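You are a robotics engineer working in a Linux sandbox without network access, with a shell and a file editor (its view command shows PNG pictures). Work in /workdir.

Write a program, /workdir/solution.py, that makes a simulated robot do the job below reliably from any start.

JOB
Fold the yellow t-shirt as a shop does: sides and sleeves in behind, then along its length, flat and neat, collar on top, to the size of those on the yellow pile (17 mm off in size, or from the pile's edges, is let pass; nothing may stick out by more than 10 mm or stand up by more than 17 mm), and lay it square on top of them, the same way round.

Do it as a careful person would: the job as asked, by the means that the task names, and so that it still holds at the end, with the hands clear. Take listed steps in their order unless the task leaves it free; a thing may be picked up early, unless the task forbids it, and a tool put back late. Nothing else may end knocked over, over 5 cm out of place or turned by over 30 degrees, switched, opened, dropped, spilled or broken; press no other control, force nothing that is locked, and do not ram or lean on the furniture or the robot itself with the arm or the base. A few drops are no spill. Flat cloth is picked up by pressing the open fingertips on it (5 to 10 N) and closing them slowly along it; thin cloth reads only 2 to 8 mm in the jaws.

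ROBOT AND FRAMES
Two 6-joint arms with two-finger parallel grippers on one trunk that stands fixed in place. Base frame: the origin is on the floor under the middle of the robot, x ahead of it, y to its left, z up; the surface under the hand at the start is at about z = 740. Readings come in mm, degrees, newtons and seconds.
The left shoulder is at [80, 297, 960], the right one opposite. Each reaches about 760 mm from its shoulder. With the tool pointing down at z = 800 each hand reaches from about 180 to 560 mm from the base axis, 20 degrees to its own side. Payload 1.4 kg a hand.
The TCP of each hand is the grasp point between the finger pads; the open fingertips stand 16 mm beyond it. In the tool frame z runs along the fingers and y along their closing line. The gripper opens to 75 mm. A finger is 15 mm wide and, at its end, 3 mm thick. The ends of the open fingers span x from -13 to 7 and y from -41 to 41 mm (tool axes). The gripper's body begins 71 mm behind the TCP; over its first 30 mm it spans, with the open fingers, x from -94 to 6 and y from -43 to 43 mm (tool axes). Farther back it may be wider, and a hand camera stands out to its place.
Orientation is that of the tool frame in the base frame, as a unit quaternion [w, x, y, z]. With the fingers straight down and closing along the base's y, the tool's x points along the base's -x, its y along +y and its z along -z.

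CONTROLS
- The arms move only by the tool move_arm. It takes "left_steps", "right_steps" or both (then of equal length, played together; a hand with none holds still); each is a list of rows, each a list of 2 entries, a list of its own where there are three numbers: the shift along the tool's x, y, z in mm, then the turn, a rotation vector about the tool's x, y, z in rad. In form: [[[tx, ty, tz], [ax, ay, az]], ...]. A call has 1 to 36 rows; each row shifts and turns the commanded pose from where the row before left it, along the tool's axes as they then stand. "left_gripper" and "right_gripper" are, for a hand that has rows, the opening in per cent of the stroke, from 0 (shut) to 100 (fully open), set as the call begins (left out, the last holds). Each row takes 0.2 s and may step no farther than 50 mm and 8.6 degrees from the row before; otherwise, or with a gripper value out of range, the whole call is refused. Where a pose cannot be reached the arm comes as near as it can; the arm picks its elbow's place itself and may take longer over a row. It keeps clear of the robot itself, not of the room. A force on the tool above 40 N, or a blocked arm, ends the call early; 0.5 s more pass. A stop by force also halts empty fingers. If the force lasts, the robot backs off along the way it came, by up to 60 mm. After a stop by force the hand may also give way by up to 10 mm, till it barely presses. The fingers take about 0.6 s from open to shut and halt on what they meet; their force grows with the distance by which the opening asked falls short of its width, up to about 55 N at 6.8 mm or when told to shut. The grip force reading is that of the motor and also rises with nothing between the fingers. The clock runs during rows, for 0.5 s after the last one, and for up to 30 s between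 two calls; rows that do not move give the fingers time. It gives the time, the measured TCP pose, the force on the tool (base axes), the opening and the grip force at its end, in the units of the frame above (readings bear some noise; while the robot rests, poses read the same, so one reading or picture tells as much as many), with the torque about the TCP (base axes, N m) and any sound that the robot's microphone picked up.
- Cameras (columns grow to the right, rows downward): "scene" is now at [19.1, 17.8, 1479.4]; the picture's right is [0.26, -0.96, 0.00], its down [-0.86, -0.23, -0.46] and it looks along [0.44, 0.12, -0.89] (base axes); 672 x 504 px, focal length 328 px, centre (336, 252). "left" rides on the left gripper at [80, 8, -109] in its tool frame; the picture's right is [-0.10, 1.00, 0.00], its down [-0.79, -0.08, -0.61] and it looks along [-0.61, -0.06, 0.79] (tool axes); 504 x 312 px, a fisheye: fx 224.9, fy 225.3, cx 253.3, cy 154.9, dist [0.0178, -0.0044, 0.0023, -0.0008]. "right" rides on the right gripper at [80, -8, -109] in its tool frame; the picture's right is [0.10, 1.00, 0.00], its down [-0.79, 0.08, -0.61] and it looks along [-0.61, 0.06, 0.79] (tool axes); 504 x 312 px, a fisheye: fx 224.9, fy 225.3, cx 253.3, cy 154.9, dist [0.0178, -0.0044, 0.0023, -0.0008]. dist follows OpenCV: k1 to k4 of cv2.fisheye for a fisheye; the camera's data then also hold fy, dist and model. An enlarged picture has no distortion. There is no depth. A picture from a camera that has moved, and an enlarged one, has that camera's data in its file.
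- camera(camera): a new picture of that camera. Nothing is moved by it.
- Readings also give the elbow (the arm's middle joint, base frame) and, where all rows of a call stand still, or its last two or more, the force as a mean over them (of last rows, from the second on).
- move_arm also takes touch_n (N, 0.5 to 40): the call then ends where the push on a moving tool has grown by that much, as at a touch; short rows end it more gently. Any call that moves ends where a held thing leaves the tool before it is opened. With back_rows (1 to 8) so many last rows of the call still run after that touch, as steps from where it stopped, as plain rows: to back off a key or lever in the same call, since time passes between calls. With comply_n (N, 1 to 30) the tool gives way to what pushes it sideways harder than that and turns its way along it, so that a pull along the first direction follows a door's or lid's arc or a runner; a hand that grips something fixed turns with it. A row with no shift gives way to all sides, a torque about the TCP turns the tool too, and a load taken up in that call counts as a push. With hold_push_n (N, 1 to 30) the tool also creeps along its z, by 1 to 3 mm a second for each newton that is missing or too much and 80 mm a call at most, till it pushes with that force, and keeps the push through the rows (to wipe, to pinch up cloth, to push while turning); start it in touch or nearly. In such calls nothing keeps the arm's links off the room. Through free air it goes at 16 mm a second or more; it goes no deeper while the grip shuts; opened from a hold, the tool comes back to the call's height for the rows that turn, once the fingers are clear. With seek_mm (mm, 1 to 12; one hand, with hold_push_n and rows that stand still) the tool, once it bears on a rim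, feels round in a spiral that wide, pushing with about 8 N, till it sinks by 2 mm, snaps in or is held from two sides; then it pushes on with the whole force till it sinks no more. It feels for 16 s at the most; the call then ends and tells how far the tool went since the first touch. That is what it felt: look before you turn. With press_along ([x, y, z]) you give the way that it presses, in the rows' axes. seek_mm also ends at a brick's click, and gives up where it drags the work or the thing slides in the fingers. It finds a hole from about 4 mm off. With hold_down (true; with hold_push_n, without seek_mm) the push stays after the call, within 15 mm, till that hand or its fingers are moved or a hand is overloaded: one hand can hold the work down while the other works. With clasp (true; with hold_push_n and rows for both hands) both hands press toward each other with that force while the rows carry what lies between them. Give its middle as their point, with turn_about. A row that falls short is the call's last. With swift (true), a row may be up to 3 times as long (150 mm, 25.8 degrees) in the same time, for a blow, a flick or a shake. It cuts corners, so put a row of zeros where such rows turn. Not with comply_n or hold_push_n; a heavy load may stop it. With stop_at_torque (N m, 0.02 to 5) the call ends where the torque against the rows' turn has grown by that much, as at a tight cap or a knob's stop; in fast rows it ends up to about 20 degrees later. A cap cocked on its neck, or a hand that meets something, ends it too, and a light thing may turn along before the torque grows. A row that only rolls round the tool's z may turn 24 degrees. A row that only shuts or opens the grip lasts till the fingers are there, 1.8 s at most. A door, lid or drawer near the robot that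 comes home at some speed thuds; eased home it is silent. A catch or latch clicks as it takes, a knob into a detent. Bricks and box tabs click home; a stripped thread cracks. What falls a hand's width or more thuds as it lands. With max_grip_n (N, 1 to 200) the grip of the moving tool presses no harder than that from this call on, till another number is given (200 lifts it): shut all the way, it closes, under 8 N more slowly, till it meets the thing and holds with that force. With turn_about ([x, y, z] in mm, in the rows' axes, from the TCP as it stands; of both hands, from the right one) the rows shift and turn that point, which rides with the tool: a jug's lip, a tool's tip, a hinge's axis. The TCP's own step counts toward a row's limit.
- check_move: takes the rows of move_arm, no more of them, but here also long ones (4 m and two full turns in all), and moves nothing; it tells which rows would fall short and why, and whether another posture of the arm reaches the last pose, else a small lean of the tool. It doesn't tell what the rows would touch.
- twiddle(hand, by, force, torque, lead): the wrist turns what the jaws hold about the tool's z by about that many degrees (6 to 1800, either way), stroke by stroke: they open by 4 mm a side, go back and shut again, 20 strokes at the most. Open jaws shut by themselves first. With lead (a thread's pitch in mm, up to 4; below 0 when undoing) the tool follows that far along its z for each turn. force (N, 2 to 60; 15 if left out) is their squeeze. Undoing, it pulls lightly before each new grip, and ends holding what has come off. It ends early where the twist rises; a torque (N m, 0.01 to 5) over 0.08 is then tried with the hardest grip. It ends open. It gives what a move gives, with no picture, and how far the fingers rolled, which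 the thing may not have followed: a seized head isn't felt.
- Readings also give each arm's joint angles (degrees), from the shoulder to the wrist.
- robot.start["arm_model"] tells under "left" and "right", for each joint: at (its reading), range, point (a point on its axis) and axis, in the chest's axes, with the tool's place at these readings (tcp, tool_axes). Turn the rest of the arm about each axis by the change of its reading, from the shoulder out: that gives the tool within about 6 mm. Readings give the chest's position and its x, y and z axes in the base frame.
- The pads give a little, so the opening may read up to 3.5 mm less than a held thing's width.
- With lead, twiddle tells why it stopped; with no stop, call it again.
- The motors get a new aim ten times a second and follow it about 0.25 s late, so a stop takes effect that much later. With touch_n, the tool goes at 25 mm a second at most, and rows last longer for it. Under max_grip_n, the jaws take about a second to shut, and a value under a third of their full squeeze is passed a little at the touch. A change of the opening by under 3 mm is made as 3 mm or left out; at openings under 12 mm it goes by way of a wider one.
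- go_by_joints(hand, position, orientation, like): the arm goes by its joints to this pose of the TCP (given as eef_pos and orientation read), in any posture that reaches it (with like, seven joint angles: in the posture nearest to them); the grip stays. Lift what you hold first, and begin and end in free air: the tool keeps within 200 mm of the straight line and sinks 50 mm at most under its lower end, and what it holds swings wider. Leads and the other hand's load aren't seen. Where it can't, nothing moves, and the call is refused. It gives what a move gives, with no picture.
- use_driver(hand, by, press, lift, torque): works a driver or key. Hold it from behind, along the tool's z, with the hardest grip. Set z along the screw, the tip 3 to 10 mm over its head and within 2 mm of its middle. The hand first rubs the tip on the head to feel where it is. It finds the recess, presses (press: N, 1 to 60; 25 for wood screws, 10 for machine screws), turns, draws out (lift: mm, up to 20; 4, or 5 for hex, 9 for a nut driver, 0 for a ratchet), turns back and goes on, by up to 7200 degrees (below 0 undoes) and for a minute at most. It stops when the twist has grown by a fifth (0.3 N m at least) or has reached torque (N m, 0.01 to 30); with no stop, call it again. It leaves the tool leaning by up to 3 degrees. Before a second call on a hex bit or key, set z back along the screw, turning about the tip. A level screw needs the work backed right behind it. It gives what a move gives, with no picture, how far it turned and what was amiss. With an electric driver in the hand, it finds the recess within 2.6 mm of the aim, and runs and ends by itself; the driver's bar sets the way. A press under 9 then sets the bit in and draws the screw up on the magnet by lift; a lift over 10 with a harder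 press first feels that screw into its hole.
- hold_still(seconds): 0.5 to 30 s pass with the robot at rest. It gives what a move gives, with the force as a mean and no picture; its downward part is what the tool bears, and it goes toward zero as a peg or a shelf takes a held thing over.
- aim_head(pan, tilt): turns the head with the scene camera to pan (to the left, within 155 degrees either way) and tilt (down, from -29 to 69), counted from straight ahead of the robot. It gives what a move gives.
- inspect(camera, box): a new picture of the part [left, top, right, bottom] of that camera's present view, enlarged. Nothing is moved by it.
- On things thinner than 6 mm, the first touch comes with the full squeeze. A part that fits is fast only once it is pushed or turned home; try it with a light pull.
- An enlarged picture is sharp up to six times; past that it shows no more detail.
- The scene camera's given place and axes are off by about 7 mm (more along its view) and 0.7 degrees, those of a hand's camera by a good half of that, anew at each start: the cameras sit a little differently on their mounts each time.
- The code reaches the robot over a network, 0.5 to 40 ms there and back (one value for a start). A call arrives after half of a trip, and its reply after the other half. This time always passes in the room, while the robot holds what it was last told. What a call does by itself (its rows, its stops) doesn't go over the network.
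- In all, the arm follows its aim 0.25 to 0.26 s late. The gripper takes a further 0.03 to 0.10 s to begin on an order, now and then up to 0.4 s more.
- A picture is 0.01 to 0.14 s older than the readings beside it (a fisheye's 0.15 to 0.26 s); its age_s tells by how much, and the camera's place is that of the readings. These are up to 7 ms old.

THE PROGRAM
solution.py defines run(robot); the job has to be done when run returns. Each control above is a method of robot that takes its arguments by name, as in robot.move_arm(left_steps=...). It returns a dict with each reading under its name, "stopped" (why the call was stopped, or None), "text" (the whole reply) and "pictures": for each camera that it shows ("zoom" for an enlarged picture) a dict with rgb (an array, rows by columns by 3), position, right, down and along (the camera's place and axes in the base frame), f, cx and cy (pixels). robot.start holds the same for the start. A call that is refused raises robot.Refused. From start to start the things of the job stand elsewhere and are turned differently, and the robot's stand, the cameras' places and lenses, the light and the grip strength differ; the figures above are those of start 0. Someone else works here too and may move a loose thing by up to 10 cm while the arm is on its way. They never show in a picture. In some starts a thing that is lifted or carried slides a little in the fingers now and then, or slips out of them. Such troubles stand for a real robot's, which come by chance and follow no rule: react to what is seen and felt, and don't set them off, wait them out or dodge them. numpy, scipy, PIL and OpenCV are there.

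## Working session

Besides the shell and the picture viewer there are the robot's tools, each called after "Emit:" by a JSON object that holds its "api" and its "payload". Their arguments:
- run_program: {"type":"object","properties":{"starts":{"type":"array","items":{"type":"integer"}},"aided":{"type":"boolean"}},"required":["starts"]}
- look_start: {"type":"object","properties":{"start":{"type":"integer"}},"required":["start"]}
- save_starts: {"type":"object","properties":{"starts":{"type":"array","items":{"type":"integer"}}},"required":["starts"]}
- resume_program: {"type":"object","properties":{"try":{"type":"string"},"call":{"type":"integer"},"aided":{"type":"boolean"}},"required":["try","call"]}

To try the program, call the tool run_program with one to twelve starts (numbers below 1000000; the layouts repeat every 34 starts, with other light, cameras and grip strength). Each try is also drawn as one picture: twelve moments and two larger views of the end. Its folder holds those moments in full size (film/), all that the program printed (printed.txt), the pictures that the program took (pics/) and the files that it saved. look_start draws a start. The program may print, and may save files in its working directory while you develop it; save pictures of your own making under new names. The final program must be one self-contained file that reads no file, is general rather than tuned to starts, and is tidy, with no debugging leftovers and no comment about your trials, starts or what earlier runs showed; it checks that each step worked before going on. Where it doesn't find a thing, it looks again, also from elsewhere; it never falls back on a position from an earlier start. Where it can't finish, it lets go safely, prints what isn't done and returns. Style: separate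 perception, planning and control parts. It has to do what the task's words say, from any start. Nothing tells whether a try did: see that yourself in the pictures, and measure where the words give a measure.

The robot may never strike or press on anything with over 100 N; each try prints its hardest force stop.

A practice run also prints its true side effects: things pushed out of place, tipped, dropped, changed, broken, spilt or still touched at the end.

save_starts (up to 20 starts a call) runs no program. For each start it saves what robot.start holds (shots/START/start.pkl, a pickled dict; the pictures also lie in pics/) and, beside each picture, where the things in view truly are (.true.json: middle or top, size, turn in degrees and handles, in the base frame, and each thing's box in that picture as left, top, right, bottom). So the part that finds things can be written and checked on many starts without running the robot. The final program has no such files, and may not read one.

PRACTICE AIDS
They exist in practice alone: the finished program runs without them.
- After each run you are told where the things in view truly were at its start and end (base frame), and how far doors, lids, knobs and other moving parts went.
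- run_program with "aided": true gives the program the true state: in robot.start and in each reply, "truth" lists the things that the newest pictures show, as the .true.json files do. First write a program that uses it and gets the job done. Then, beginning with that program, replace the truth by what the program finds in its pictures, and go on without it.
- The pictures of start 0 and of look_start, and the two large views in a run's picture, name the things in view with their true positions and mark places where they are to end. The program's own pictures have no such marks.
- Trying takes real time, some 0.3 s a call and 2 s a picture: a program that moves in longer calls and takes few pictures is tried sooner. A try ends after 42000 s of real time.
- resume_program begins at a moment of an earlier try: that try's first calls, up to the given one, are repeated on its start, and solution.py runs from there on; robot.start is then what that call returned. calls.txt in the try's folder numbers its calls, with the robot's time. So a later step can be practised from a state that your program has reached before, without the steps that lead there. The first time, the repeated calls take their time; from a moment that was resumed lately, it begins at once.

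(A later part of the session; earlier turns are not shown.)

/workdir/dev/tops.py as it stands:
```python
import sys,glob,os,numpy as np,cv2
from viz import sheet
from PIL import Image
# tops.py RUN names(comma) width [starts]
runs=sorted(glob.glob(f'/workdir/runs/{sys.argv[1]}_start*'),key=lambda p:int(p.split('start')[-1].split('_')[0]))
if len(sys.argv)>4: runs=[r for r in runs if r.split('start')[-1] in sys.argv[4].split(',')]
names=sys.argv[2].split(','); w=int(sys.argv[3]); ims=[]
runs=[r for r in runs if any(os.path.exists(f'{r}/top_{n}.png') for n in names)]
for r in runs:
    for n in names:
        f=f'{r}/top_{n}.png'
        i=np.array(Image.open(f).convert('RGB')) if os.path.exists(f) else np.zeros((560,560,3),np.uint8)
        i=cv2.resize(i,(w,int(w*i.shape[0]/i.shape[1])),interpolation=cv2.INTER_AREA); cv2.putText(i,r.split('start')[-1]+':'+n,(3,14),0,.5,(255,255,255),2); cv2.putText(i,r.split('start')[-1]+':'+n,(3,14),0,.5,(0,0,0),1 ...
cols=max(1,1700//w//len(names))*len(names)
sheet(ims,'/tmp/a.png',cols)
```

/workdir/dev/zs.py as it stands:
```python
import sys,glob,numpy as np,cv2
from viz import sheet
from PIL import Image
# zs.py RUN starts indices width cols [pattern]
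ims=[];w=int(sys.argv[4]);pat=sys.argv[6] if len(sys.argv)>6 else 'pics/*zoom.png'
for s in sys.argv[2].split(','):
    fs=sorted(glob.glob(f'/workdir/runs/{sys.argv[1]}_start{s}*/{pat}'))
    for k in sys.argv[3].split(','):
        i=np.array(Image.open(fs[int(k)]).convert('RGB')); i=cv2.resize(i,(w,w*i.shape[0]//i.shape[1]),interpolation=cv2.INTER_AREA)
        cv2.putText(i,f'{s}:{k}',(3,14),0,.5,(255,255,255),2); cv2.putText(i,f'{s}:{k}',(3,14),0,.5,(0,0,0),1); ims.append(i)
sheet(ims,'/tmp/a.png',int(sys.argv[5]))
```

View /tmp/b.png

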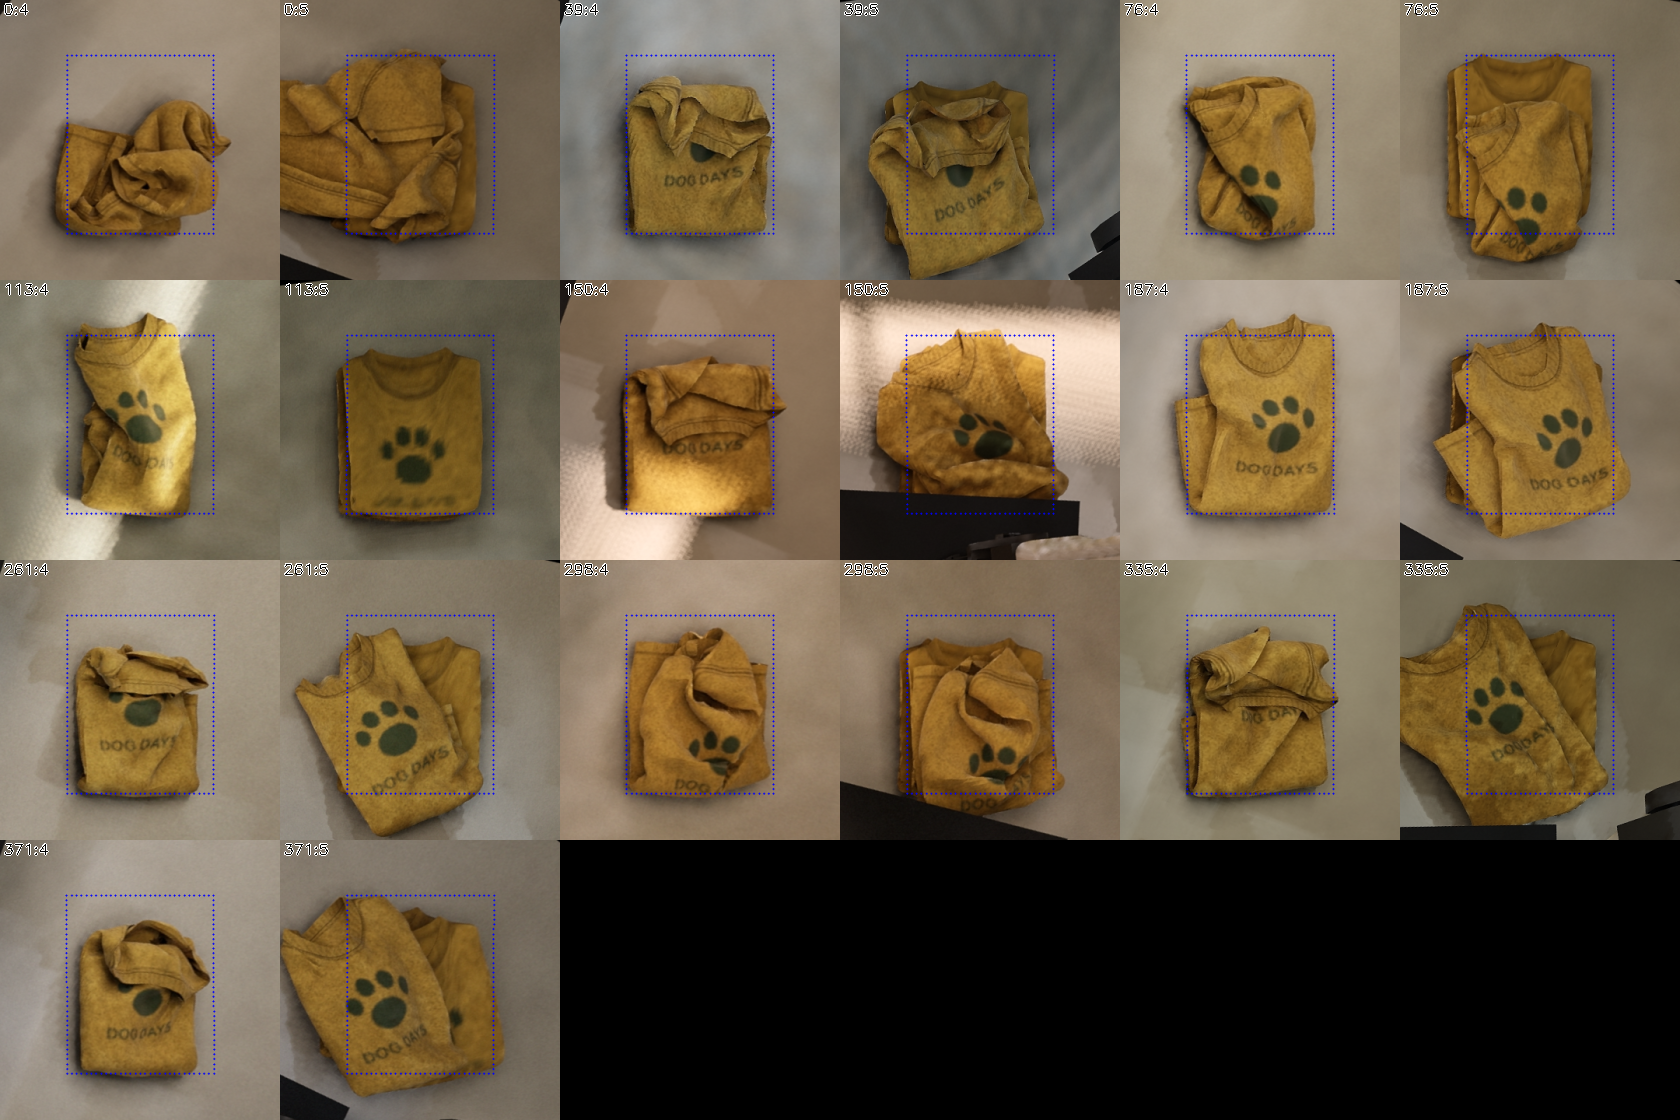

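View /tmp/a.png

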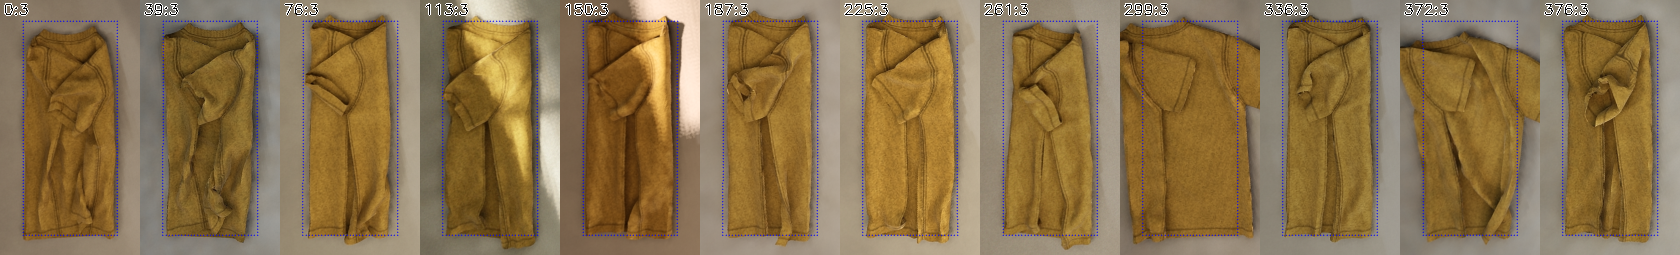

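```bash
cd /workdir/dev; python3 zs.py 011 39,150,371 6,7,8 560 3; sed -n '/^3:/,/^4:/p' ../runs/011_start39/log.txt | cut -c1-170;  sed -n '/^3:/,/^4:/p' ../runs/011_start371/log.txt | cut -c1-170
```

```text
3: shift [ -3.  -24.4] 2.9 left [85. 84. 87. 85. 84. 82. 78. 80. 78. 78.] right [-84. -90. -89. -83. -81. -78. -78. -82. -82. -76.] collar 423.04999999999995
  travel [('left', 'right')] gap 24
  left sees: change [-5.  -9.8 -1.6] [-0.6 -0.1 -0.1] share 0.69 n 384 surprise 9
  right sees: change [-3.7 10.1  3.9] [ 0.9 -0.1  0.7] share 0.79 n 349 surprise 16
  hard goal miss 90 gap 31 l [594. -45. 770.] q [33. 74. 34. 40. 86.  6.] r [474. -98. 770.] q [  9.  39. 112.   2.  38. -62.]
  hard goal miss 113 gap 31 l [594. -45. 742.] q [32. 77. 34. 37. 82.  4.] r [474. -98. 742.] q [ 14.  40. 113.  -0.  51. -58.]
  hard goal miss 119 gap 31 l [586. -40. 728.] q [31. 79. 34. 38. 78.  1.] r [474. -98. 728.] q [ 17.  42. 112.   1.  57. -61.]
[press] t=103.0 real=1299 gap=26
    l tip=[602.2 -50.9 759.2] e=[ 15.7 -10.4  31.2] h/l/t=-37/35/-11 F=[-6.4  4.7  9.7] o=46.2
    r tip=[475.7 -93.9 749.5] e=[ 1.9  4.3 21.5] h/l/t=83/41/-8 F=[-0.2  0.2  1.2] o=46.2
[shut] t=104.9 real=1371 gap=31
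    l tip=[604.4 -49.9 756.8] e=[17.9 -9.4 28.8] h/l/t=-38/35/-11 F=[-3.1  2.7  7.9] o=2.2
    r tip=[477.1 -96.5 747.6] e=[ 3.3  1.8 19.6] h/l/t=83/40/-9 F=[-0.6 -0.5  2.4] o=3.1
  landed {'left': array([10.1, -4.4, 14.8]), 'right': array([3.3, 1.8, 5.6])}
  got {'left': array([393. ,  74.4]), 'right': array([386.7, -61.1])}
  hard goal miss 31 gap 36 l [602. -45. 793.] q [27. 76. 34. 34. 65.  6.] r [475. -92. 792.] q [ 12.  39. 100.  26.  43. -75.]
  hard goal miss 30 gap 37 l [587. -10. 861.] q [26. 65. 34. 51. 72. 12.] r [461. -57. 857.] q [ 33.  27.  98.  36.  82. -84.]
  hard goal miss 21 gap 37 l [561.  54. 908.] q [22. 56. 37. 64. 73.  2.] r [435.   4. 904.] q [ 39.  28.  84.  48.  80. -75.]
[mid] t=111.5 real=1582 gap=34
    l tip=[520.8 135.7 910.5] e=[ -7.4   4.  -16.9] h/l/t=-30/14/-13 F=[ 3.7 -0.5  0.2] o=2.0
    r tip=[401.7  80.5 944.2] e=[-1.6  1.1 21.9] h/l/t=112/21/-13 F=[-3.3 -4.3 -1.9] o=2.9
  TRUTH {'centre': [442, 124, 814], 'corners': [[327, 237, 753], [438, 21, 941], [530, 84, 854], [492, 269, 742]], 'top_z': 962, 'own_corners': [[387, 248, 755], [434, 25
  TRUTH {'centre': [404, 218, 754], 'corners': [[313, 274, 769], [364, 96, 756], [520, 150, 756], [451, 315, 748]], 'top_z': 800, 'own_corners': [[388, 248, 748], [430, 2
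[laid] t=115.9 real=1824 gap=30
    l tip=[446.9 313.  755.6] e=[-5.  -0.3 -6.4] h/l/t=-30/17/-9 F=[-1.  -0.3  6.5] o=1.8
    r tip=[333.2 257.  784.9] e=[ 3.6  1.8 22.9] h/l/t=109/26/-12 F=[1.1 0.5 1.3] o=2.9
  TRUTH {'centre': [403, 218, 755], 'corners': [[307, 265, 764], [365, 95, 755], [520, 150, 756], [450, 321, 752]], 'top_z': 801, 'own_corners': [[388, 247, 749], [430, 2
4: shift [27.   1.3] -2.6 size 192 177
3: shift [4. 3.] -0.8 left [63. 67. 66. 66. 65. 66. 61. 71. 78. 52.] right [-59. -55. -63. -69. -73. -72. -71. -69. -64. -59.] collar 404.04999999999995
  left sees: change [  0.5   8.1 -12.1] [0.8 0.7 0.2] share 0.50 n 248 surprise 8
  right sees: change [-4.8  3.7 -1. ] [0.1 0.7 0.6] share 0.51 n 290 surprise 4
  hard goal miss 52 gap 32 l [582. -36. 770.] q [31. 74. 34. 41. 83.  3.] r [476. -73. 770.] q [ 14.  46.  96.  20.  38. -76.]
  hard goal miss 74 gap 30 l [582. -36. 742.] q [31. 77. 34. 39. 81.  2.] r [476. -73. 742.] q [ 17.  47.  98.  13.  48. -68.]
  hard goal miss 106 gap 28 l [575. -31. 728.] q [30. 79. 34. 39. 78. -0.] r [476. -73. 728.] q [ 19.  48.  98.  13.  55. -68.]
  deeper ['right']
  hard goal miss 147 gap 26 r [476. -73. 723.] q [ 20.  48.  99.  14.  55. -81.]
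[press] t=97.5 real=1196 gap=32
    l tip=[585.8 -36.5 743.8] e=[10.8 -5.2 15.8] h/l/t=-37/31/-10 F=[-5.9  2.8  3.9] o=46.4
    r tip=[468.8 -69.6 739.3] e=[-7.2  3.2 16.2] h/l/t=100/42/-11 F=[-6.3 -5.6 15.8] o=46.6
[shut] t=99.6 real=1254 gap=26
    l tip=[584.9 -35.6 741.8] e=[ 9.9 -4.3 13.8] h/l/t=-37/31/-10 F=[-1.7  1.1  3.1] o=2.1
    r tip=[472.8 -65.6 736.2] e=[-3.2  7.2 13.1] h/l/t=103/40/-13 F=[-3.1 -2.3  9.2] o=3.4
  landed {'left': array([ 2.8,  0.3, -0.2]), 'right': array([-3.5,  7. , -5.8])}
  got {'left': array([366.6,  59.8]), 'right': array([360.3, -56.1])}
  hard goal miss 23 gap 38 l [583. -31. 792.] q [28. 73. 34. 42. 73.  6.] r [471. -61. 790.] q [ 19.  41.  96.  23.  48. -73.]
  hard goal miss 20 gap 38 l [572.   4. 857.] q [25. 64. 35. 53. 74.  2.] r [460. -27. 854.] q [ 24.  33.  94.  28.  52. -67.]
  hard goal miss 16 gap 38 l [551.  67. 903.] q [21. 56. 38. 65. 75. -4.] r [440.  33. 898.] q [ 33.  30.  87.  31.  59. -57.]
[mid] t=103.8 real=1373 gap=36
    l tip=[523.8 145.5 916.4] e=[-2.1  0.9 -5.1] h/l/t=-32/16/-10 F=[ 5.6 -1.6  1.5] o=1.9
    r tip=[413.5 108.6 911.9] e=[-2.2  0.1 -4.5] h/l/t=95/40/-10 F=[-2.5 -1.8 -0.4] o=3.4
  TRUTH {'centre': [453, 166, 815], 'corners': [[363, 279, 759], [425, 54, 916], [528, 75, 882], [483, 315, 748]], 'top_z': 935, 'own_corners': [[363, 279, 759], [410, 28
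  TRUTH {'centre': [426, 252, 758], 'corners': [[344, 298, 764], [390, 139, 763], [527, 190, 742], [467, 341, 748]], 'top_z': 794, 'own_corners': [[367, 285, 741], [410, 
[laid] t=108.3 real=1502 gap=37
    l tip=[465.8 324.2 755. ] e=[-1.  -0.6 -7. ] h/l/t=-44/28/-11 F=[ 0.8 -0.7  1.4] o=1.9
    r tip=[362.2 283.7 767.6] e=[3.5 1.1 5.6] h/l/t=102/41/-11 F=[-3.1 -4.1  2.2] o=3.4
  TRUTH {'centre': [424, 254, 760], 'corners': [[338, 313, 764], [390, 138, 761], [527, 190, 742], [459, 348, 752]], 'top_z': 802, 'own_corners': [[368, 284, 741], [410, 
4: shift [31.7  4. ] 3.4 size 190 146
```

View /tmp/a.png

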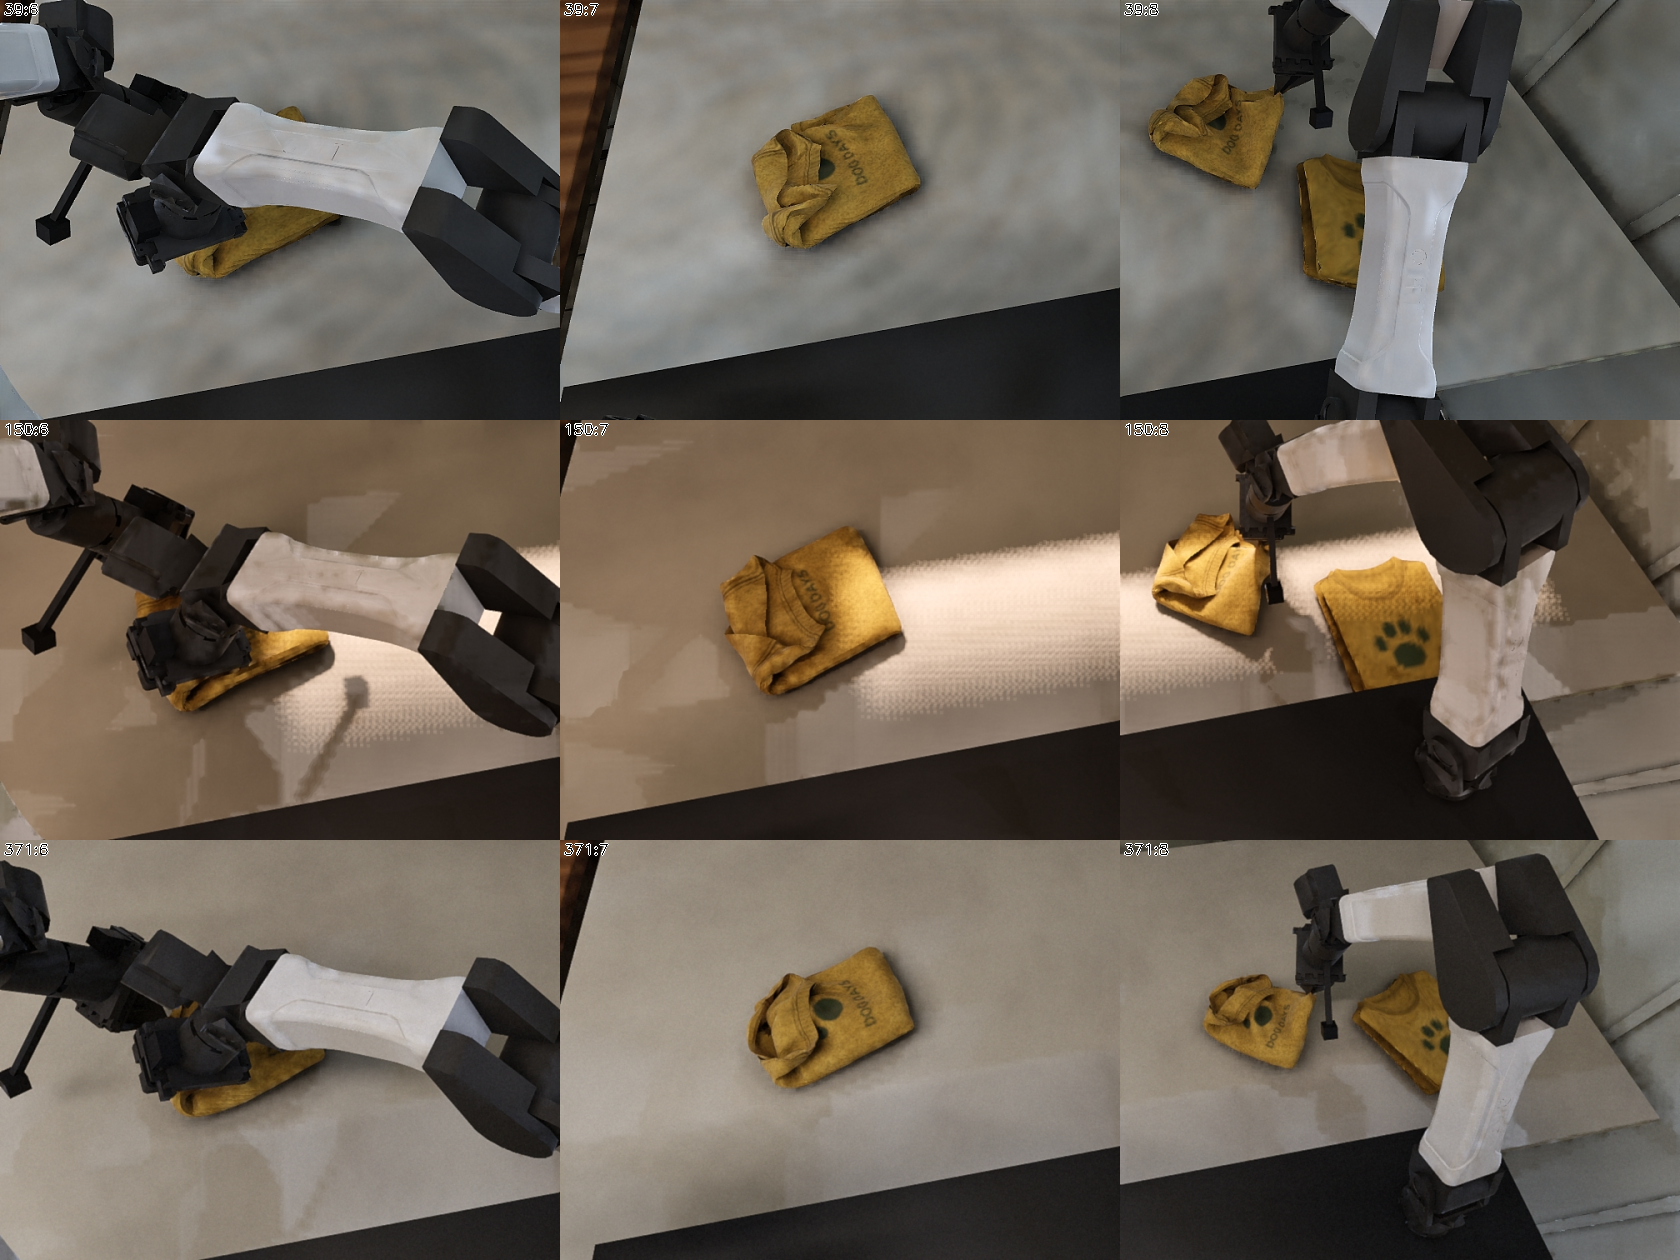

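```bash
cd /workdir/dev; sed -n 1,137p p5.py | cut -c1-220 | tail -75; for s in 1 105 142 181 227 242 303 334 347 407 43 80; do echo $s $(ls ../runs/008_start$s/pics/*zoom.png | wc -l) $(ls ../runs/008_start$s | tr '\n' ' '); done
```

```text
def run(robot):
    J = Job(robot); m = J.m
    view = J.look(); F, share = find_flat_shirt(view)
    view = J.look(rect(F, -60, 500, 300)); F, share = fit_outline(view, F, OUTLINE)
    note(f"shirt {F.origin} {F.angle:.1f} {share:.2f}"); keep("0", view, F, [F.at(*OUTLINE.T)])
    top = max([t for t in J.truth if t["name"].startswith("folded")], key=lambda t: t["centre"][2])
    pile = Frame(np.array(top["centre"][:2]) - 114.5 * direction(top["yaw"] + 90), top["yaw"] + 90)
    field = view.grid.distance(view.blob(rect(F, 0, 400)))
    # first fold
    F1 = Frame((252, 20), 19)
    need = max(25 - (F.local(F1.at(u, 94))[1] - 94) for u in (18, 398))
    F1 = Frame(F1.at(0, max(need, 0)), F1.angle); note(f"F1 {F1.origin}")
    J.side_fold(F, F1, 1, "left", (94, 92), field)
    view = J.look(rect(F1, -60, 500, 300)); mask = view.blob(rect(F1, 0, 400))
    half = np.vstack([OUTLINE[OUTLINE[:, 1] < 80], [(0, 80)]])
    F2, share = fit_outline(view, F1, np.vstack([half, [(0, 94)], [(418, 94)]])[[-1] + list(range(len(half) + 1))], mask)
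    u, v = side_edge(view, mask, F2, 1, (10, 400)); line = line_fit(u, v)
    note(f"after1 shift {F1.local(F2.origin)} {F2.angle - F1.angle:.1f} share {share:.2f} edge {v[::43]}")
    keep("1", view, F2, [F2.at(*OUTLINE.T), rect(F2, 0, 418)])
    # second fold
    J.side_fold(F2, F2, -1, "left", (np.polyval(line, 398) - 189, np.polyval(line, 18) - 185), view.grid.distance(mask))
    view = J.look(rect(F2, -60, 500, 300)); mask = view.blob(rect(F2, 0, 400))
    F3 = square_up(view, mask, F2, 440)
    (ul, vl), (ur, vr) = side_edge(view, mask, F3, 1, (10, 400)), side_edge(view, mask, F3, -1, (10, 400))
    collar = end_edge(view, mask, F3, 1, (-70, 70))[1].max()
    note(f"after2 shift {F2.local(F3.origin)} {F3.angle - F2.angle:.1f} left {vl[::43]} right {vr[::43]} collar {collar}")
    keep("2", view, F3, [rect(F3, 0, 418)])
    # length fold
    uf = collar - 232
    edge = {"left": np.interp(uf, ul, vl), "right": np.interp(uf, ur, vr)}; sg = {"left": 1, "right": -1}
    across = VAR % 2 == 0
    if across: g = {h: Goal(P(F3, uf, edge[h] - sg[h] * 16, 3), F3.angle - 90 * sg[h], 22) for h in HANDS}
    else: g = {h: Goal(P(F3, uf, edge[h] - sg[h] * 14, 3), F3.angle, 15) for h in HANDS}
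    J.pinch(g, view.grid.distance(mask), opening=36 if across else 40, press=14)
    got = {h: F3.local(m.arms[h].tip[:2]) for h in g}; note(f"  got {got}")
    span = (got["left"][1] - got["right"][1]) / 2 + 1.5; mid = (got["left"][1] + got["right"][1]) / 2
    def ridge(G, u, z, **k):
        return {h: g[h].but(P(G, u, mid + sg[h] * span, z) - g[h].tip, heading=g[h].heading + G.angle - F3.angle, **k) for h in HANDS}
    def route(*rs): return {h: [r[h] for r in rs] for h in HANDS}
    mode = VAR // 2 % 3
    ang = float(np.clip(pile.angle, -10, 15))
    F4 = Frame(np.array([545, 30]) - 250 * direction(ang), ang)
    m.glide(route(ridge(F3, uf + 70, 90, slack=.5), ridge(F4, 250, 250, slack=1)), step=30)
    state(m, "top"); J.zoom(rect(F4, 100, 500, 250), 850)
    m.glide(route(ridge(F4, 215, 215, slack=1), ridge(F4, 30, 35, slack=.5), ridge(F4, 12, 14, slack=.3)), step=25)
    J.release({h: UP * 55 - np.r_[F4.u, 0] * 15 for h in g}, 36)
    view = J.look(rect(F4, -120, 350, 240)); mask = view.blob(rect(F4, 0, 229))
    F5 = square_up(view, mask, F4, 229)
    (ul, vl), (ur, vr) = side_edge(view, mask, F5, 1, (10, 200)), side_edge(view, mask, F5, -1, (10, 200))
    collar = end_edge(view, mask, F5, 1, (-70, 70))[1].max()
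    note(f"after3 shift {F4.local(F5.origin)} {F5.angle - F4.angle:.1f} left {vl[::27]} right {vr[::27]} collar {collar}")
    keep("3", view, F5, [rect(F5, 0, 229)], u=(-160, 400))
    # carry
    field = view.grid.distance(mask); h = "right"
    if mode == 0:      # fold edge, closing along u
        g = Goal(P(F5, 14, 0, 4), F5.angle + 90, 0); J.pinch({h: g}, field, 44, 14)
        def at(G, u, z, **k): return g.but(P(G, u, 0, z) - g.tip, heading=G.angle + 90, floor=TABLE_Z, **k)
        m.glide({h: [at(F5, 100, 110, slack=.2), at(F5, 190, 260, slack=.5)]}, step=30); state(m, "hang", [h]); J.zoom(rect(F5, 0, 400, 250), 850)
        m.glide({h: [at(pile, 245, 295, slack=.5)]}, step=30); J.zoom(rect(pile, -50, 350, 200), 850)
        m.glide({h: [at(pile, 215, 255, slack=.5), at(pile, 35, 80, slack=.5), at(pile, 14, 56, slack=.5)]}, step=25)
        J.release({h: UP * 60}, 40)
    else:              # right edge, closing along v: dragged (1) or hung (2)
        g = Goal(P(F5, 108, np.interp(108, ur, vr) + 14, 4), F5.angle, 0); J.pinch({h: g}, field, 44, 14)
        def at(G, v, z, **k): return g.but(P(G, 108, v, z) - g.tip, heading=G.angle, **k)
        if mode == 1:
            m.glide({h: [at(F5, -95, 45, slack=.2), at(pile, 110, 85, slack=.2)]}, step=25); state(m, "drag", [h]); J.zoom(rect(pile, -50, 350, 300), 780)
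            m.glide({h: [at(pile, -60, 80, slack=.2), at(pile, -80, 56, slack=.2)]}, step=25)
        else:
            m.glide({h: [at(F5, 0, 100, slack=.2), at(F5, 40, 225, slack=.5)]}, step=30); state(m, "hang", [h]); J.zoom(rect(F5, 0, 400, 250), 850)
            m.glide({h: [at(pile, 115, 255, slack=.5)]}, step=30); J.zoom(rect(pile, -50, 350, 200), 850)
            m.glide({h: [at(pile, 85, 215, slack=.5), at(pile, -60, 80, slack=.5), at(pile, -80, 56, slack=.5)]}, step=25)
        J.release({h: UP * 60}, 40)
    view = J.look(rect(pile, -100, 330, 220)); keep("4", view, pile, [rect(pile, 0, 229)], z=790, u=(-160, 400))
    state(m, "end")
1 8 calls.txt film film.png log.txt pics printed.txt solution.py top_0.png top_1.png top_2.png top_3.png top_4.png
105 7 calls.txt film film.png log.txt pics printed.txt solution.py top_0.png top_1.png top_2.png top_3.png top_4.png
142 8 calls.txt film film.png log.txt pics printed.txt solution.py top_0.png top_1.png top_2.png top_3.png top_4.png
181 8 calls.txt film film.png log.txt pics printed.txt solution.py top_0.png top_1.png top_2.png top_3.png top_4.png
227 8 calls.txt film film.png log.txt pics printed.txt solution.py top_0.png top_1.png top_2.png top_3.png top_4.png
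242 1 calls.txt film film.png log.txt pics printed.txt solution.py top_0.png
303 7 calls.txt film film.png log.txt pics printed.txt solution.py top_0.png top_1.png top_2.png top_3.png top_4.png
334 7 calls.txt film film.png log.txt pics printed.txt solution.py top_0.png top_1.png top_2.png top_3.png top_4.png
347 8 calls.txt film film.png log.txt pics printed.txt solution.py top_0.png top_1.png top_2.png top_3.png top_4.png
407 8 calls.txt film film.png log.txt pics printed.txt solution.py top_0.png top_1.png top_2.png top_3.png top_4.png
43 8 calls.txt film film.png log.txt pics printed.txt solution.py top_0.png top_1.png top_2.png top_3.png top_4.png
80 7 calls.txt film film.png log.txt pics printed.txt solution.py top_0.png top_1.png top_2.png top_3.png top_4.png
```

```bash
cd /workdir/dev; python3 tops.py 008 1,2,3 280 1,105,142,181,227,303,334,347,407,43,80
```

```text
(no output)
```

View /tmp/a.png

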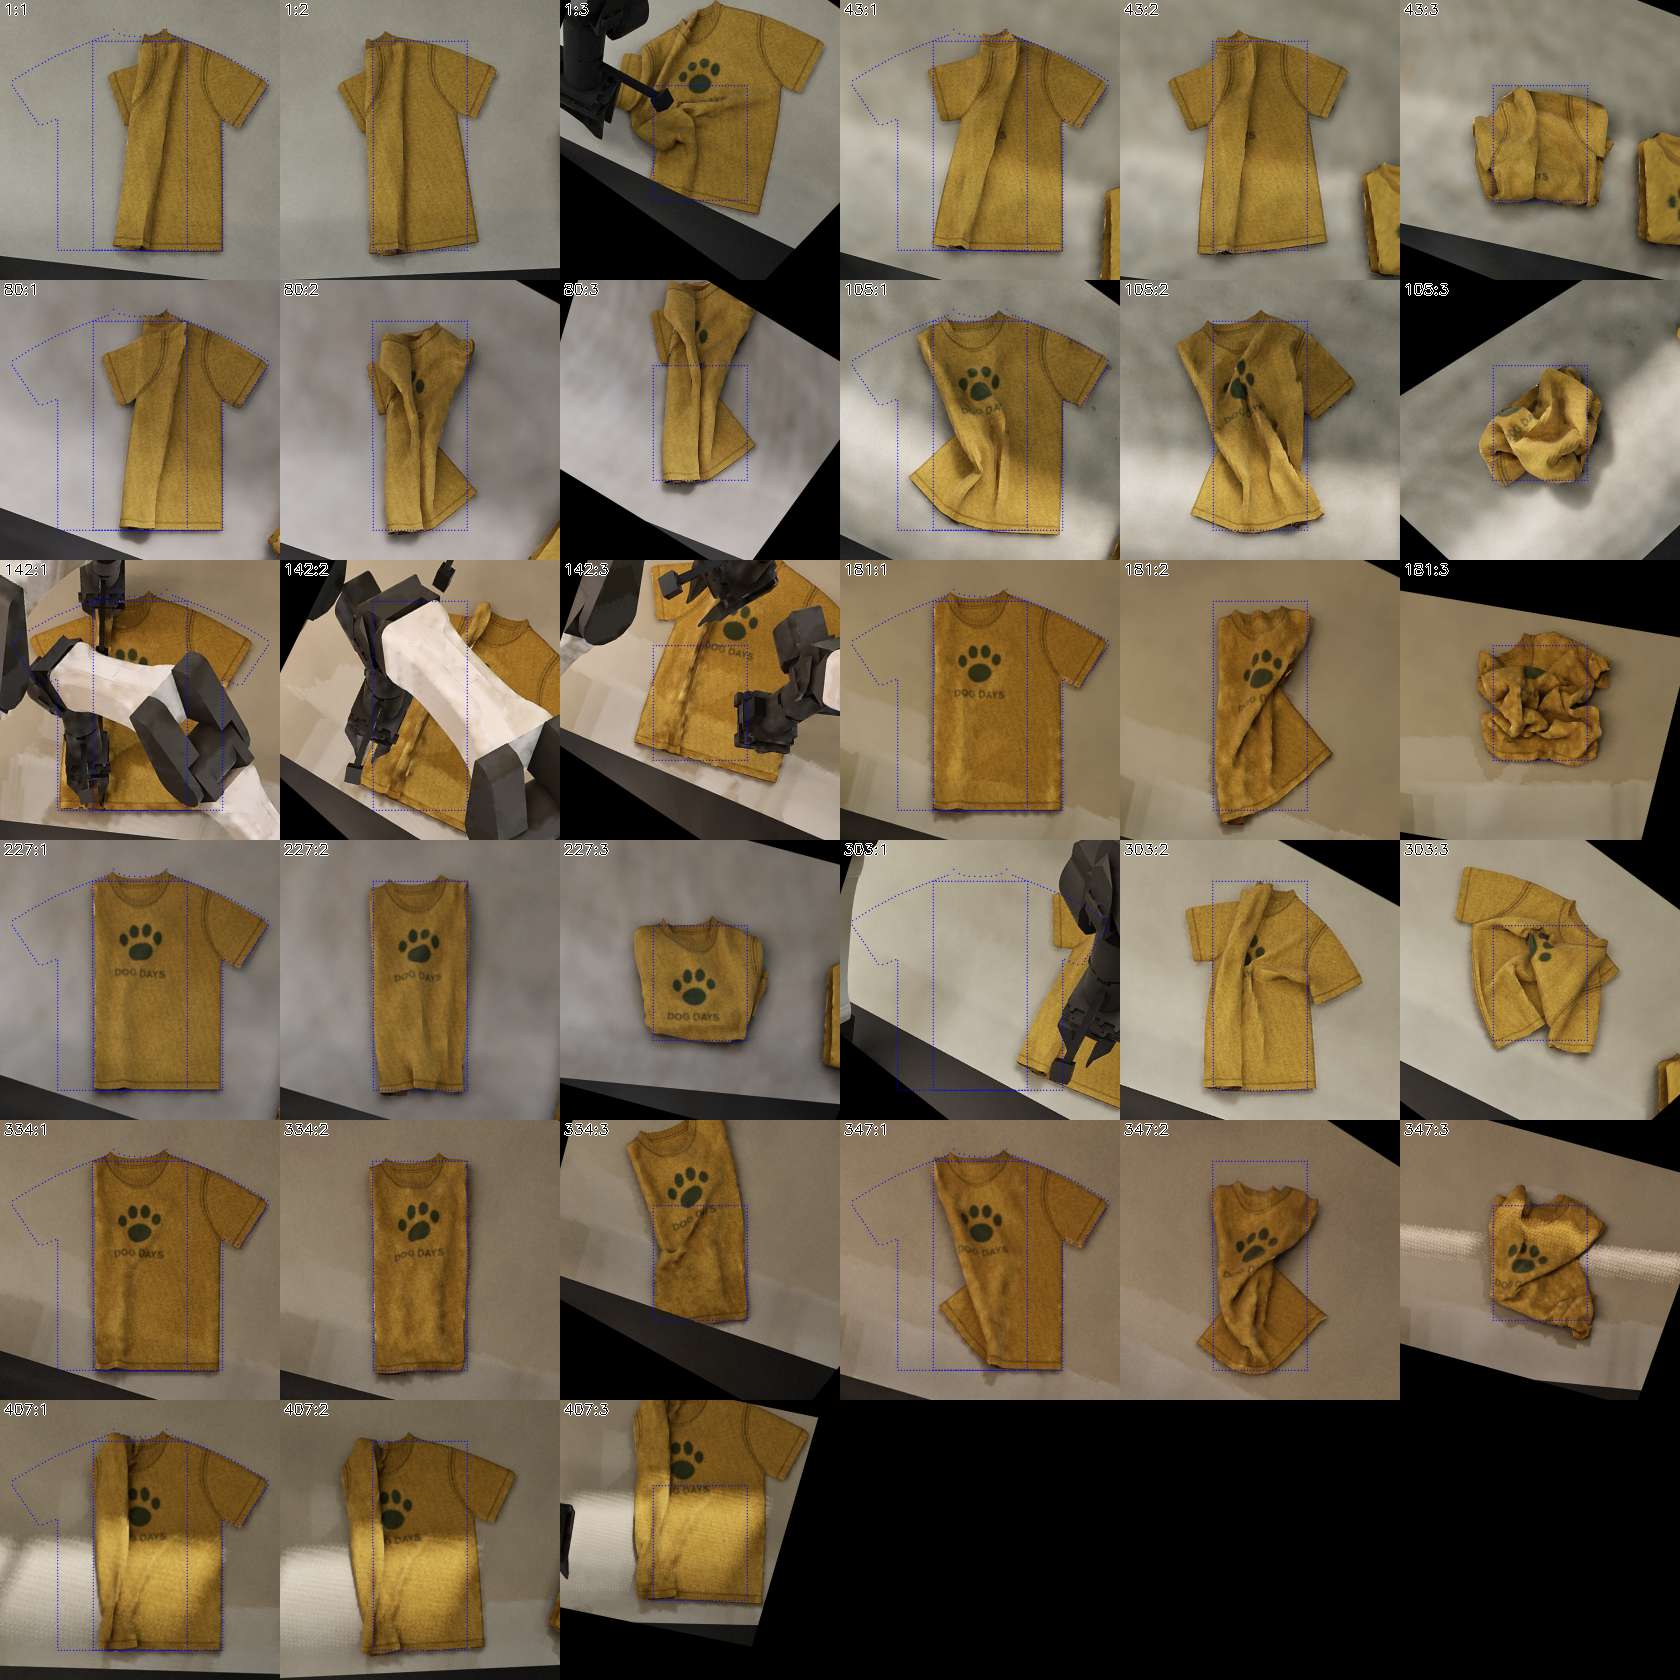

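```bash
cd /workdir/dev; python3 zs.py 008 227 2,3,4,5,6,7 560 3; sed -n '/^after2/,$p' ../runs/008_start227/log.txt | cut -c1-420; grep TRUTH ../runs/008_start227/log.txt | head -3 | cut -c1-600; grep TRUTH ../runs/008_start334/log.txt | head -3 | cut -c1-600
```

```text
after2 shift [15.  -7.6] -1.2 left [ 80.  84.  90.  94.  94.  94.  94.  97. 100. 102.] right [-85. -84. -90. -92. -93. -94. -97. -99. -99. -96.] collar 431.0
  travel [('left', 'right')] gap 35
[above] t=72.0 real=1055 gap=54
    l tip=[423.5 175.2 809.7] e=[-1.1  5.2 -8.3] h/l/t=-75/20/-0 F=[0.9 0.1 0.9] o=36.2
    r tip=[466.6  23.  806.5] e=[ -1.9   3.7 -11.5] h/l/t=107/26/1 F=[-1.9 -1.3  1.1] o=35.9
  left sees: change [ 1.8  1.4 -1.2] [1.3 1.5 1.7] share 0.74 n 646 surprise 14
  right sees: change [-6.1  1.3 -5.3] [-1.4  1.5  0.3] share 0.48 n 351 surprise 7
  left sees: change [ 2.5 -3.2  2.8] [ 0.7 -0.  -0.5] share 0.57 n 431 surprise 16
  right sees: change [2.1 3.4 5.4] [ 0.3 -0.9  0.2] share 0.46 n 263 surprise 14
[hover] t=73.2 real=1069 gap=48
    l tip=[424.3 171.8 765.7] e=[-0.3  1.8 -7.3] h/l/t=-75/21/-0 F=[-0.2 -0.1  0.3] o=36.2
    r tip=[456.6  14.1 752.7] e=[-12.   -5.2 -20.3] h/l/t=106/20/3 F=[-0.5  1.   1.3] o=35.9
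[press] t=74.7 real=1102 gap=48
    l tip=[427.1 166.9 742.7] e=[ 2.5 -3.1 13.7] h/l/t=-74/23/0 F=[-2.7  0.4 15.1] o=36.0
    r tip=[463.1  17.  738.1] e=[-5.4 -2.3  9.1] h/l/t=107/22/2 F=[-0.2 -1.2 15. ] o=35.5
[shut] t=80.2 real=1297 gap=44
    l tip=[437.  163.7 742.9] e=[12.4 -6.4 13.9] h/l/t=-74/25/2 F=[-0.5  1.1 14.7] o=4.2
    r tip=[469.2  23.3 737.9] e=[0.7 4.  8.9] h/l/t=107/23/0 F=[-1.1 -1.7 13. ] o=3.6
  got {'left': array([209.2,  69.4]), 'right': array([200.8, -74.3])}
[top] t=83.9 real=1425 gap=66
    l tip=[541.6 107.2 986.7] e=[-0.9  6.3 -3.3] h/l/t=-84/29/13 F=[ 0.   0.  -0.8] o=4.1
    r tip=[547.7 -45.5 974.3] e=[  0.    0.3 -15.7] h/l/t=86/29/-11 F=[3.2 0.8 0.2] o=3.4
  TRUTH {"centre": [547.0, 40.0, 884.0], "corners": [[499.0, -69.0, 817.0], [561.0, -72.0, 790.0], [628.0, 136.0, 818.0], [512.0, 128.0, 803.0]], "top_z": 1005.0, "own_corners": [[532.0, 96.0, 791.0], [522.0, -51.0, 805.0], [538.0, -8.0, 784.0], [545.0, 56.0, 819.0]], "lies_open": 0.13, "neck": [566.0, 84.0, 771.0]}
[laid] t=88.0 real=1538 gap=48
    l tip=[307.3  98.3 750.3] e=[ 2.6  5.7 -3.7] h/l/t=-88/22/0 F=[0.6 0.5 4.3] o=4.1
    r tip=[302.4 -60.8 743.6] e=[ -7.3  -6.7 -10.4] h/l/t=92/20/2 F=[0.9 0.  2. ] o=3.4
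  travel [('left', 'right')] gap 35
  TRUTH {"centre": [399.0, 26.0, 752.0], "corners": [[292.0, 104.0, 752.0], [296.0, -77.0, 758.0], [497.0, -91.0, 753.0], [486.0, 160.0, 755.0]], "top_z": 772.0, "own_corners": [[481.0, 87.0, 746.0], [441.0, -86.0, 744.0], [481.0, -52.0, 743.0], [465.0, 43.0, 751.0]], "lies_open": 0.37, "neck": [520.0, 59.0, 742.0]}
after3 shift [-13.   -9.7] 2.9 left [ 55. 110. 112. 115. 117. 124. 130. 131.] right [ -91.  -99. -111. -122. -132. -124. -125. -121.] collar 249.0
  travel [('right',)] gap 35
[above] t=102.2 real=1604 gap=248
    r tip=[290.7   9.7 807.4] e=[ -5.8  -2.6 -11.6] h/l/t=96/2/3 F=[-0.2  0.3  1.8] o=44.4
  right sees: change [-1.9  0.7 -1.2] [ 0.1  0.2 -0.2] share 0.50 n 230 surprise 1
  right sees: change [-2.   0.8 -0.4] [-0.2  0.2  0.3] share 0.43 n 193 surprise 4
[hover] t=103.4 real=1614 gap=255
    r tip=[291.9  11.  762.5] e=[ -4.6  -1.3 -11.5] h/l/t=95/-1/2 F=[-0.8 -0.4  1.9] o=44.4
[press] t=104.8 real=1639 gap=252
    r tip=[293.4   8.1 740.7] e=[-3.  -4.2 10.7] h/l/t=96/-2/1 F=[-1.6 -0.1 13. ] o=44.2
[shut] t=105.9 real=1663 gap=251
    r tip=[306.5  12.3 739.3] e=[10.   0.   9.3] h/l/t=96/-1/-3 F=[-0.9 -1.1 12.9] o=2.4
[hang] t=109.2 real=1728 gap=397
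    r tip=[480.8  28.1 989. ] e=[  9.    0.6 -11. ] h/l/t=90/30/-8 F=[5.4 1.5 1.1] o=2.4
  TRUTH {"centre": [477.0, 33.0, 841.0], "corners": [[403.0, 33.0, 761.0], [506.0, -74.0, 789.0], [535.0, 123.0, 779.0], [502.0, 139.0, 770.0]], "top_z": 1007.0, "own_corners": [[410.0, 25.0, 766.0], [455.0, 18.0, 782.0], [444.0, -30.0, 752.0], [458.0, 46.0, 746.0]], "lies_open": 0.15, "neck": [530.0, 56.0, 742.0]}
  TRUTH {"centre": [492.0, -304.0, 860.0], "corners": [[401.0, -319.0, 810.0], [516.0, -377.0, 857.0], [593.0, -287.0, 788.0], [455.0, -224.0, 778.0]], "top_z": 1037.0, "own_corners": [[449.0, -245.0, 786.0], [468.0, -291.0, 816.0], [431.0, -284.0, 796.0], [503.0, -262.0, 752.0]], "lies_open": 0.14, "neck": [509.0, -344.0, 742.0]}
[laid] t=115.8 real=1901 gap=502
    r tip=[ 261.1 -333.9  794.4] e=[-1.5 -1.4 -1.6] h/l/t=92/-1/2 F=[ 2.7 -0.1 -0.3] o=2.2
  travel [('left', 'right')] gap 35
  TRUTH {"centre": [406.0, -313.0, 801.0], "corners": [[257.0, -312.0, 788.0], [341.0, -402.0, 791.0], [526.0, -329.0, 786.0], [497.0, -217.0, 783.0]], "top_z": 857.0, "own_corners": [[449.0, -247.0, 784.0], [427.0, -312.0, 801.0], [430.0, -318.0, 783.0], [485.0, -277.0, 747.0]], "lies_open": 0.26, "neck": [526.0, -329.0, 786.0]}
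[end] t=123.9 real=1967 gap=499
    l tip=[150.5 542.6 989.7] e=[  0.5   2.6 -10.3] h/l/t=69/9/-0 F=[1.4 1.7 0.9] o=36.0
    r tip=[ 101.5 -536.7 1005.3] e=[11.5  3.3  5.3] h/l/t=-82/8/-1 F=[-0.4  0.  -1.4] o=40.1
  TRUTH {"centre": [449.0, 27.0, 742.0], "corners": [[205.0, 174.0, 742.0], [231.0, -158.0, 742.0], [583.0, -216.0, 743.0], [543.0, 287.0, 743.0]], "top_z": 750.0, "own_corners": [[205.0, 174.0, 742.0], [231.0, -158.0, 742.0], [583.0, -216.0, 743.0], [543.0, 287.0, 743.0]], "lies_open": 1.0, "neck": [651.0, 43.0, 742.0]}
  TRUTH {"centre": [473.0, 83.0, 744.0], "corners": [[218.0, 131.0, 746.0], [296.0, -116.0, 743.0], [653.0, -92.0, 742.0], [616.0, 258.0, 745.0]], "top_z": 759.0, "own_corners": [[232.0, 77.0, 742.0], [296.0, -116.0, 743.0], [653.0, -92.0, 742.0], [580.0, 99.0, 748.0]], "lies_open": 0.79, "neck": [655.0, 175.0, 742.0]}
  TRUTH {"centre": [476.0, 104.0, 748.0], "corners": [[232.0, 113.0, 751.0], [284.0, -47.0, 746.0], [679.0, 65.0, 762.0], [621.0, 248.0, 749.0]], "top_z": 769.0, "own_corners": [[241.0, 71.0, 742.0], [279.0, 21.0, 743.0], [592.0, 157.0, 745.0], [590.0, 92.0, 741.0]], "lies_open": 0.55, "neck": [660.0, 167.0, 742.0]}
  TRUTH {"centre": [469.0, -29.0, 742.0], "corners": [[192.0, 40.0, 742.0], [316.0, -269.0, 742.0], [668.0, -220.0, 743.0], [482.0, 248.0, 743.0]], "top_z": 748.0, "own_corners": [[192.0, 40.0, 742.0], [316.0, -269.0, 742.0], [668.0, -220.0, 743.0], [482.0, 248.0, 743.0]], "lies_open": 1.0, "neck": [657.0, 47.0, 742.0]}
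  TRUTH {"centre": [462.0, 71.0, 744.0], "corners": [[209.0, 116.0, 742.0], [282.0, -123.0, 742.0], [639.0, -104.0, 742.0], [606.0, 245.0, 750.0]], "top_z": 763.0, "own_corners": [[224.0, 63.0, 746.0], [282.0, -123.0, 742.0], [639.0, -104.0, 742.0], [578.0, 78.0, 741.0]], "lies_open": 0.79, "neck": [643.0, 163.0, 742.0]}
  TRUTH {"centre": [477.0, 94.0, 749.0], "corners": [[228.0, 119.0, 747.0], [281.0, -46.0, 747.0], [679.0, 48.0, 755.0], [625.0, 235.0, 750.0]], "top_z": 769.0, "own_corners": [[242.0, 67.0, 742.0], [282.0, 8.0, 745.0], [586.0, 143.0, 745.0], [563.0, 113.0, 755.0]], "lies_open": 0.54, "neck": [661.0, 155.0, 742.0]}
```

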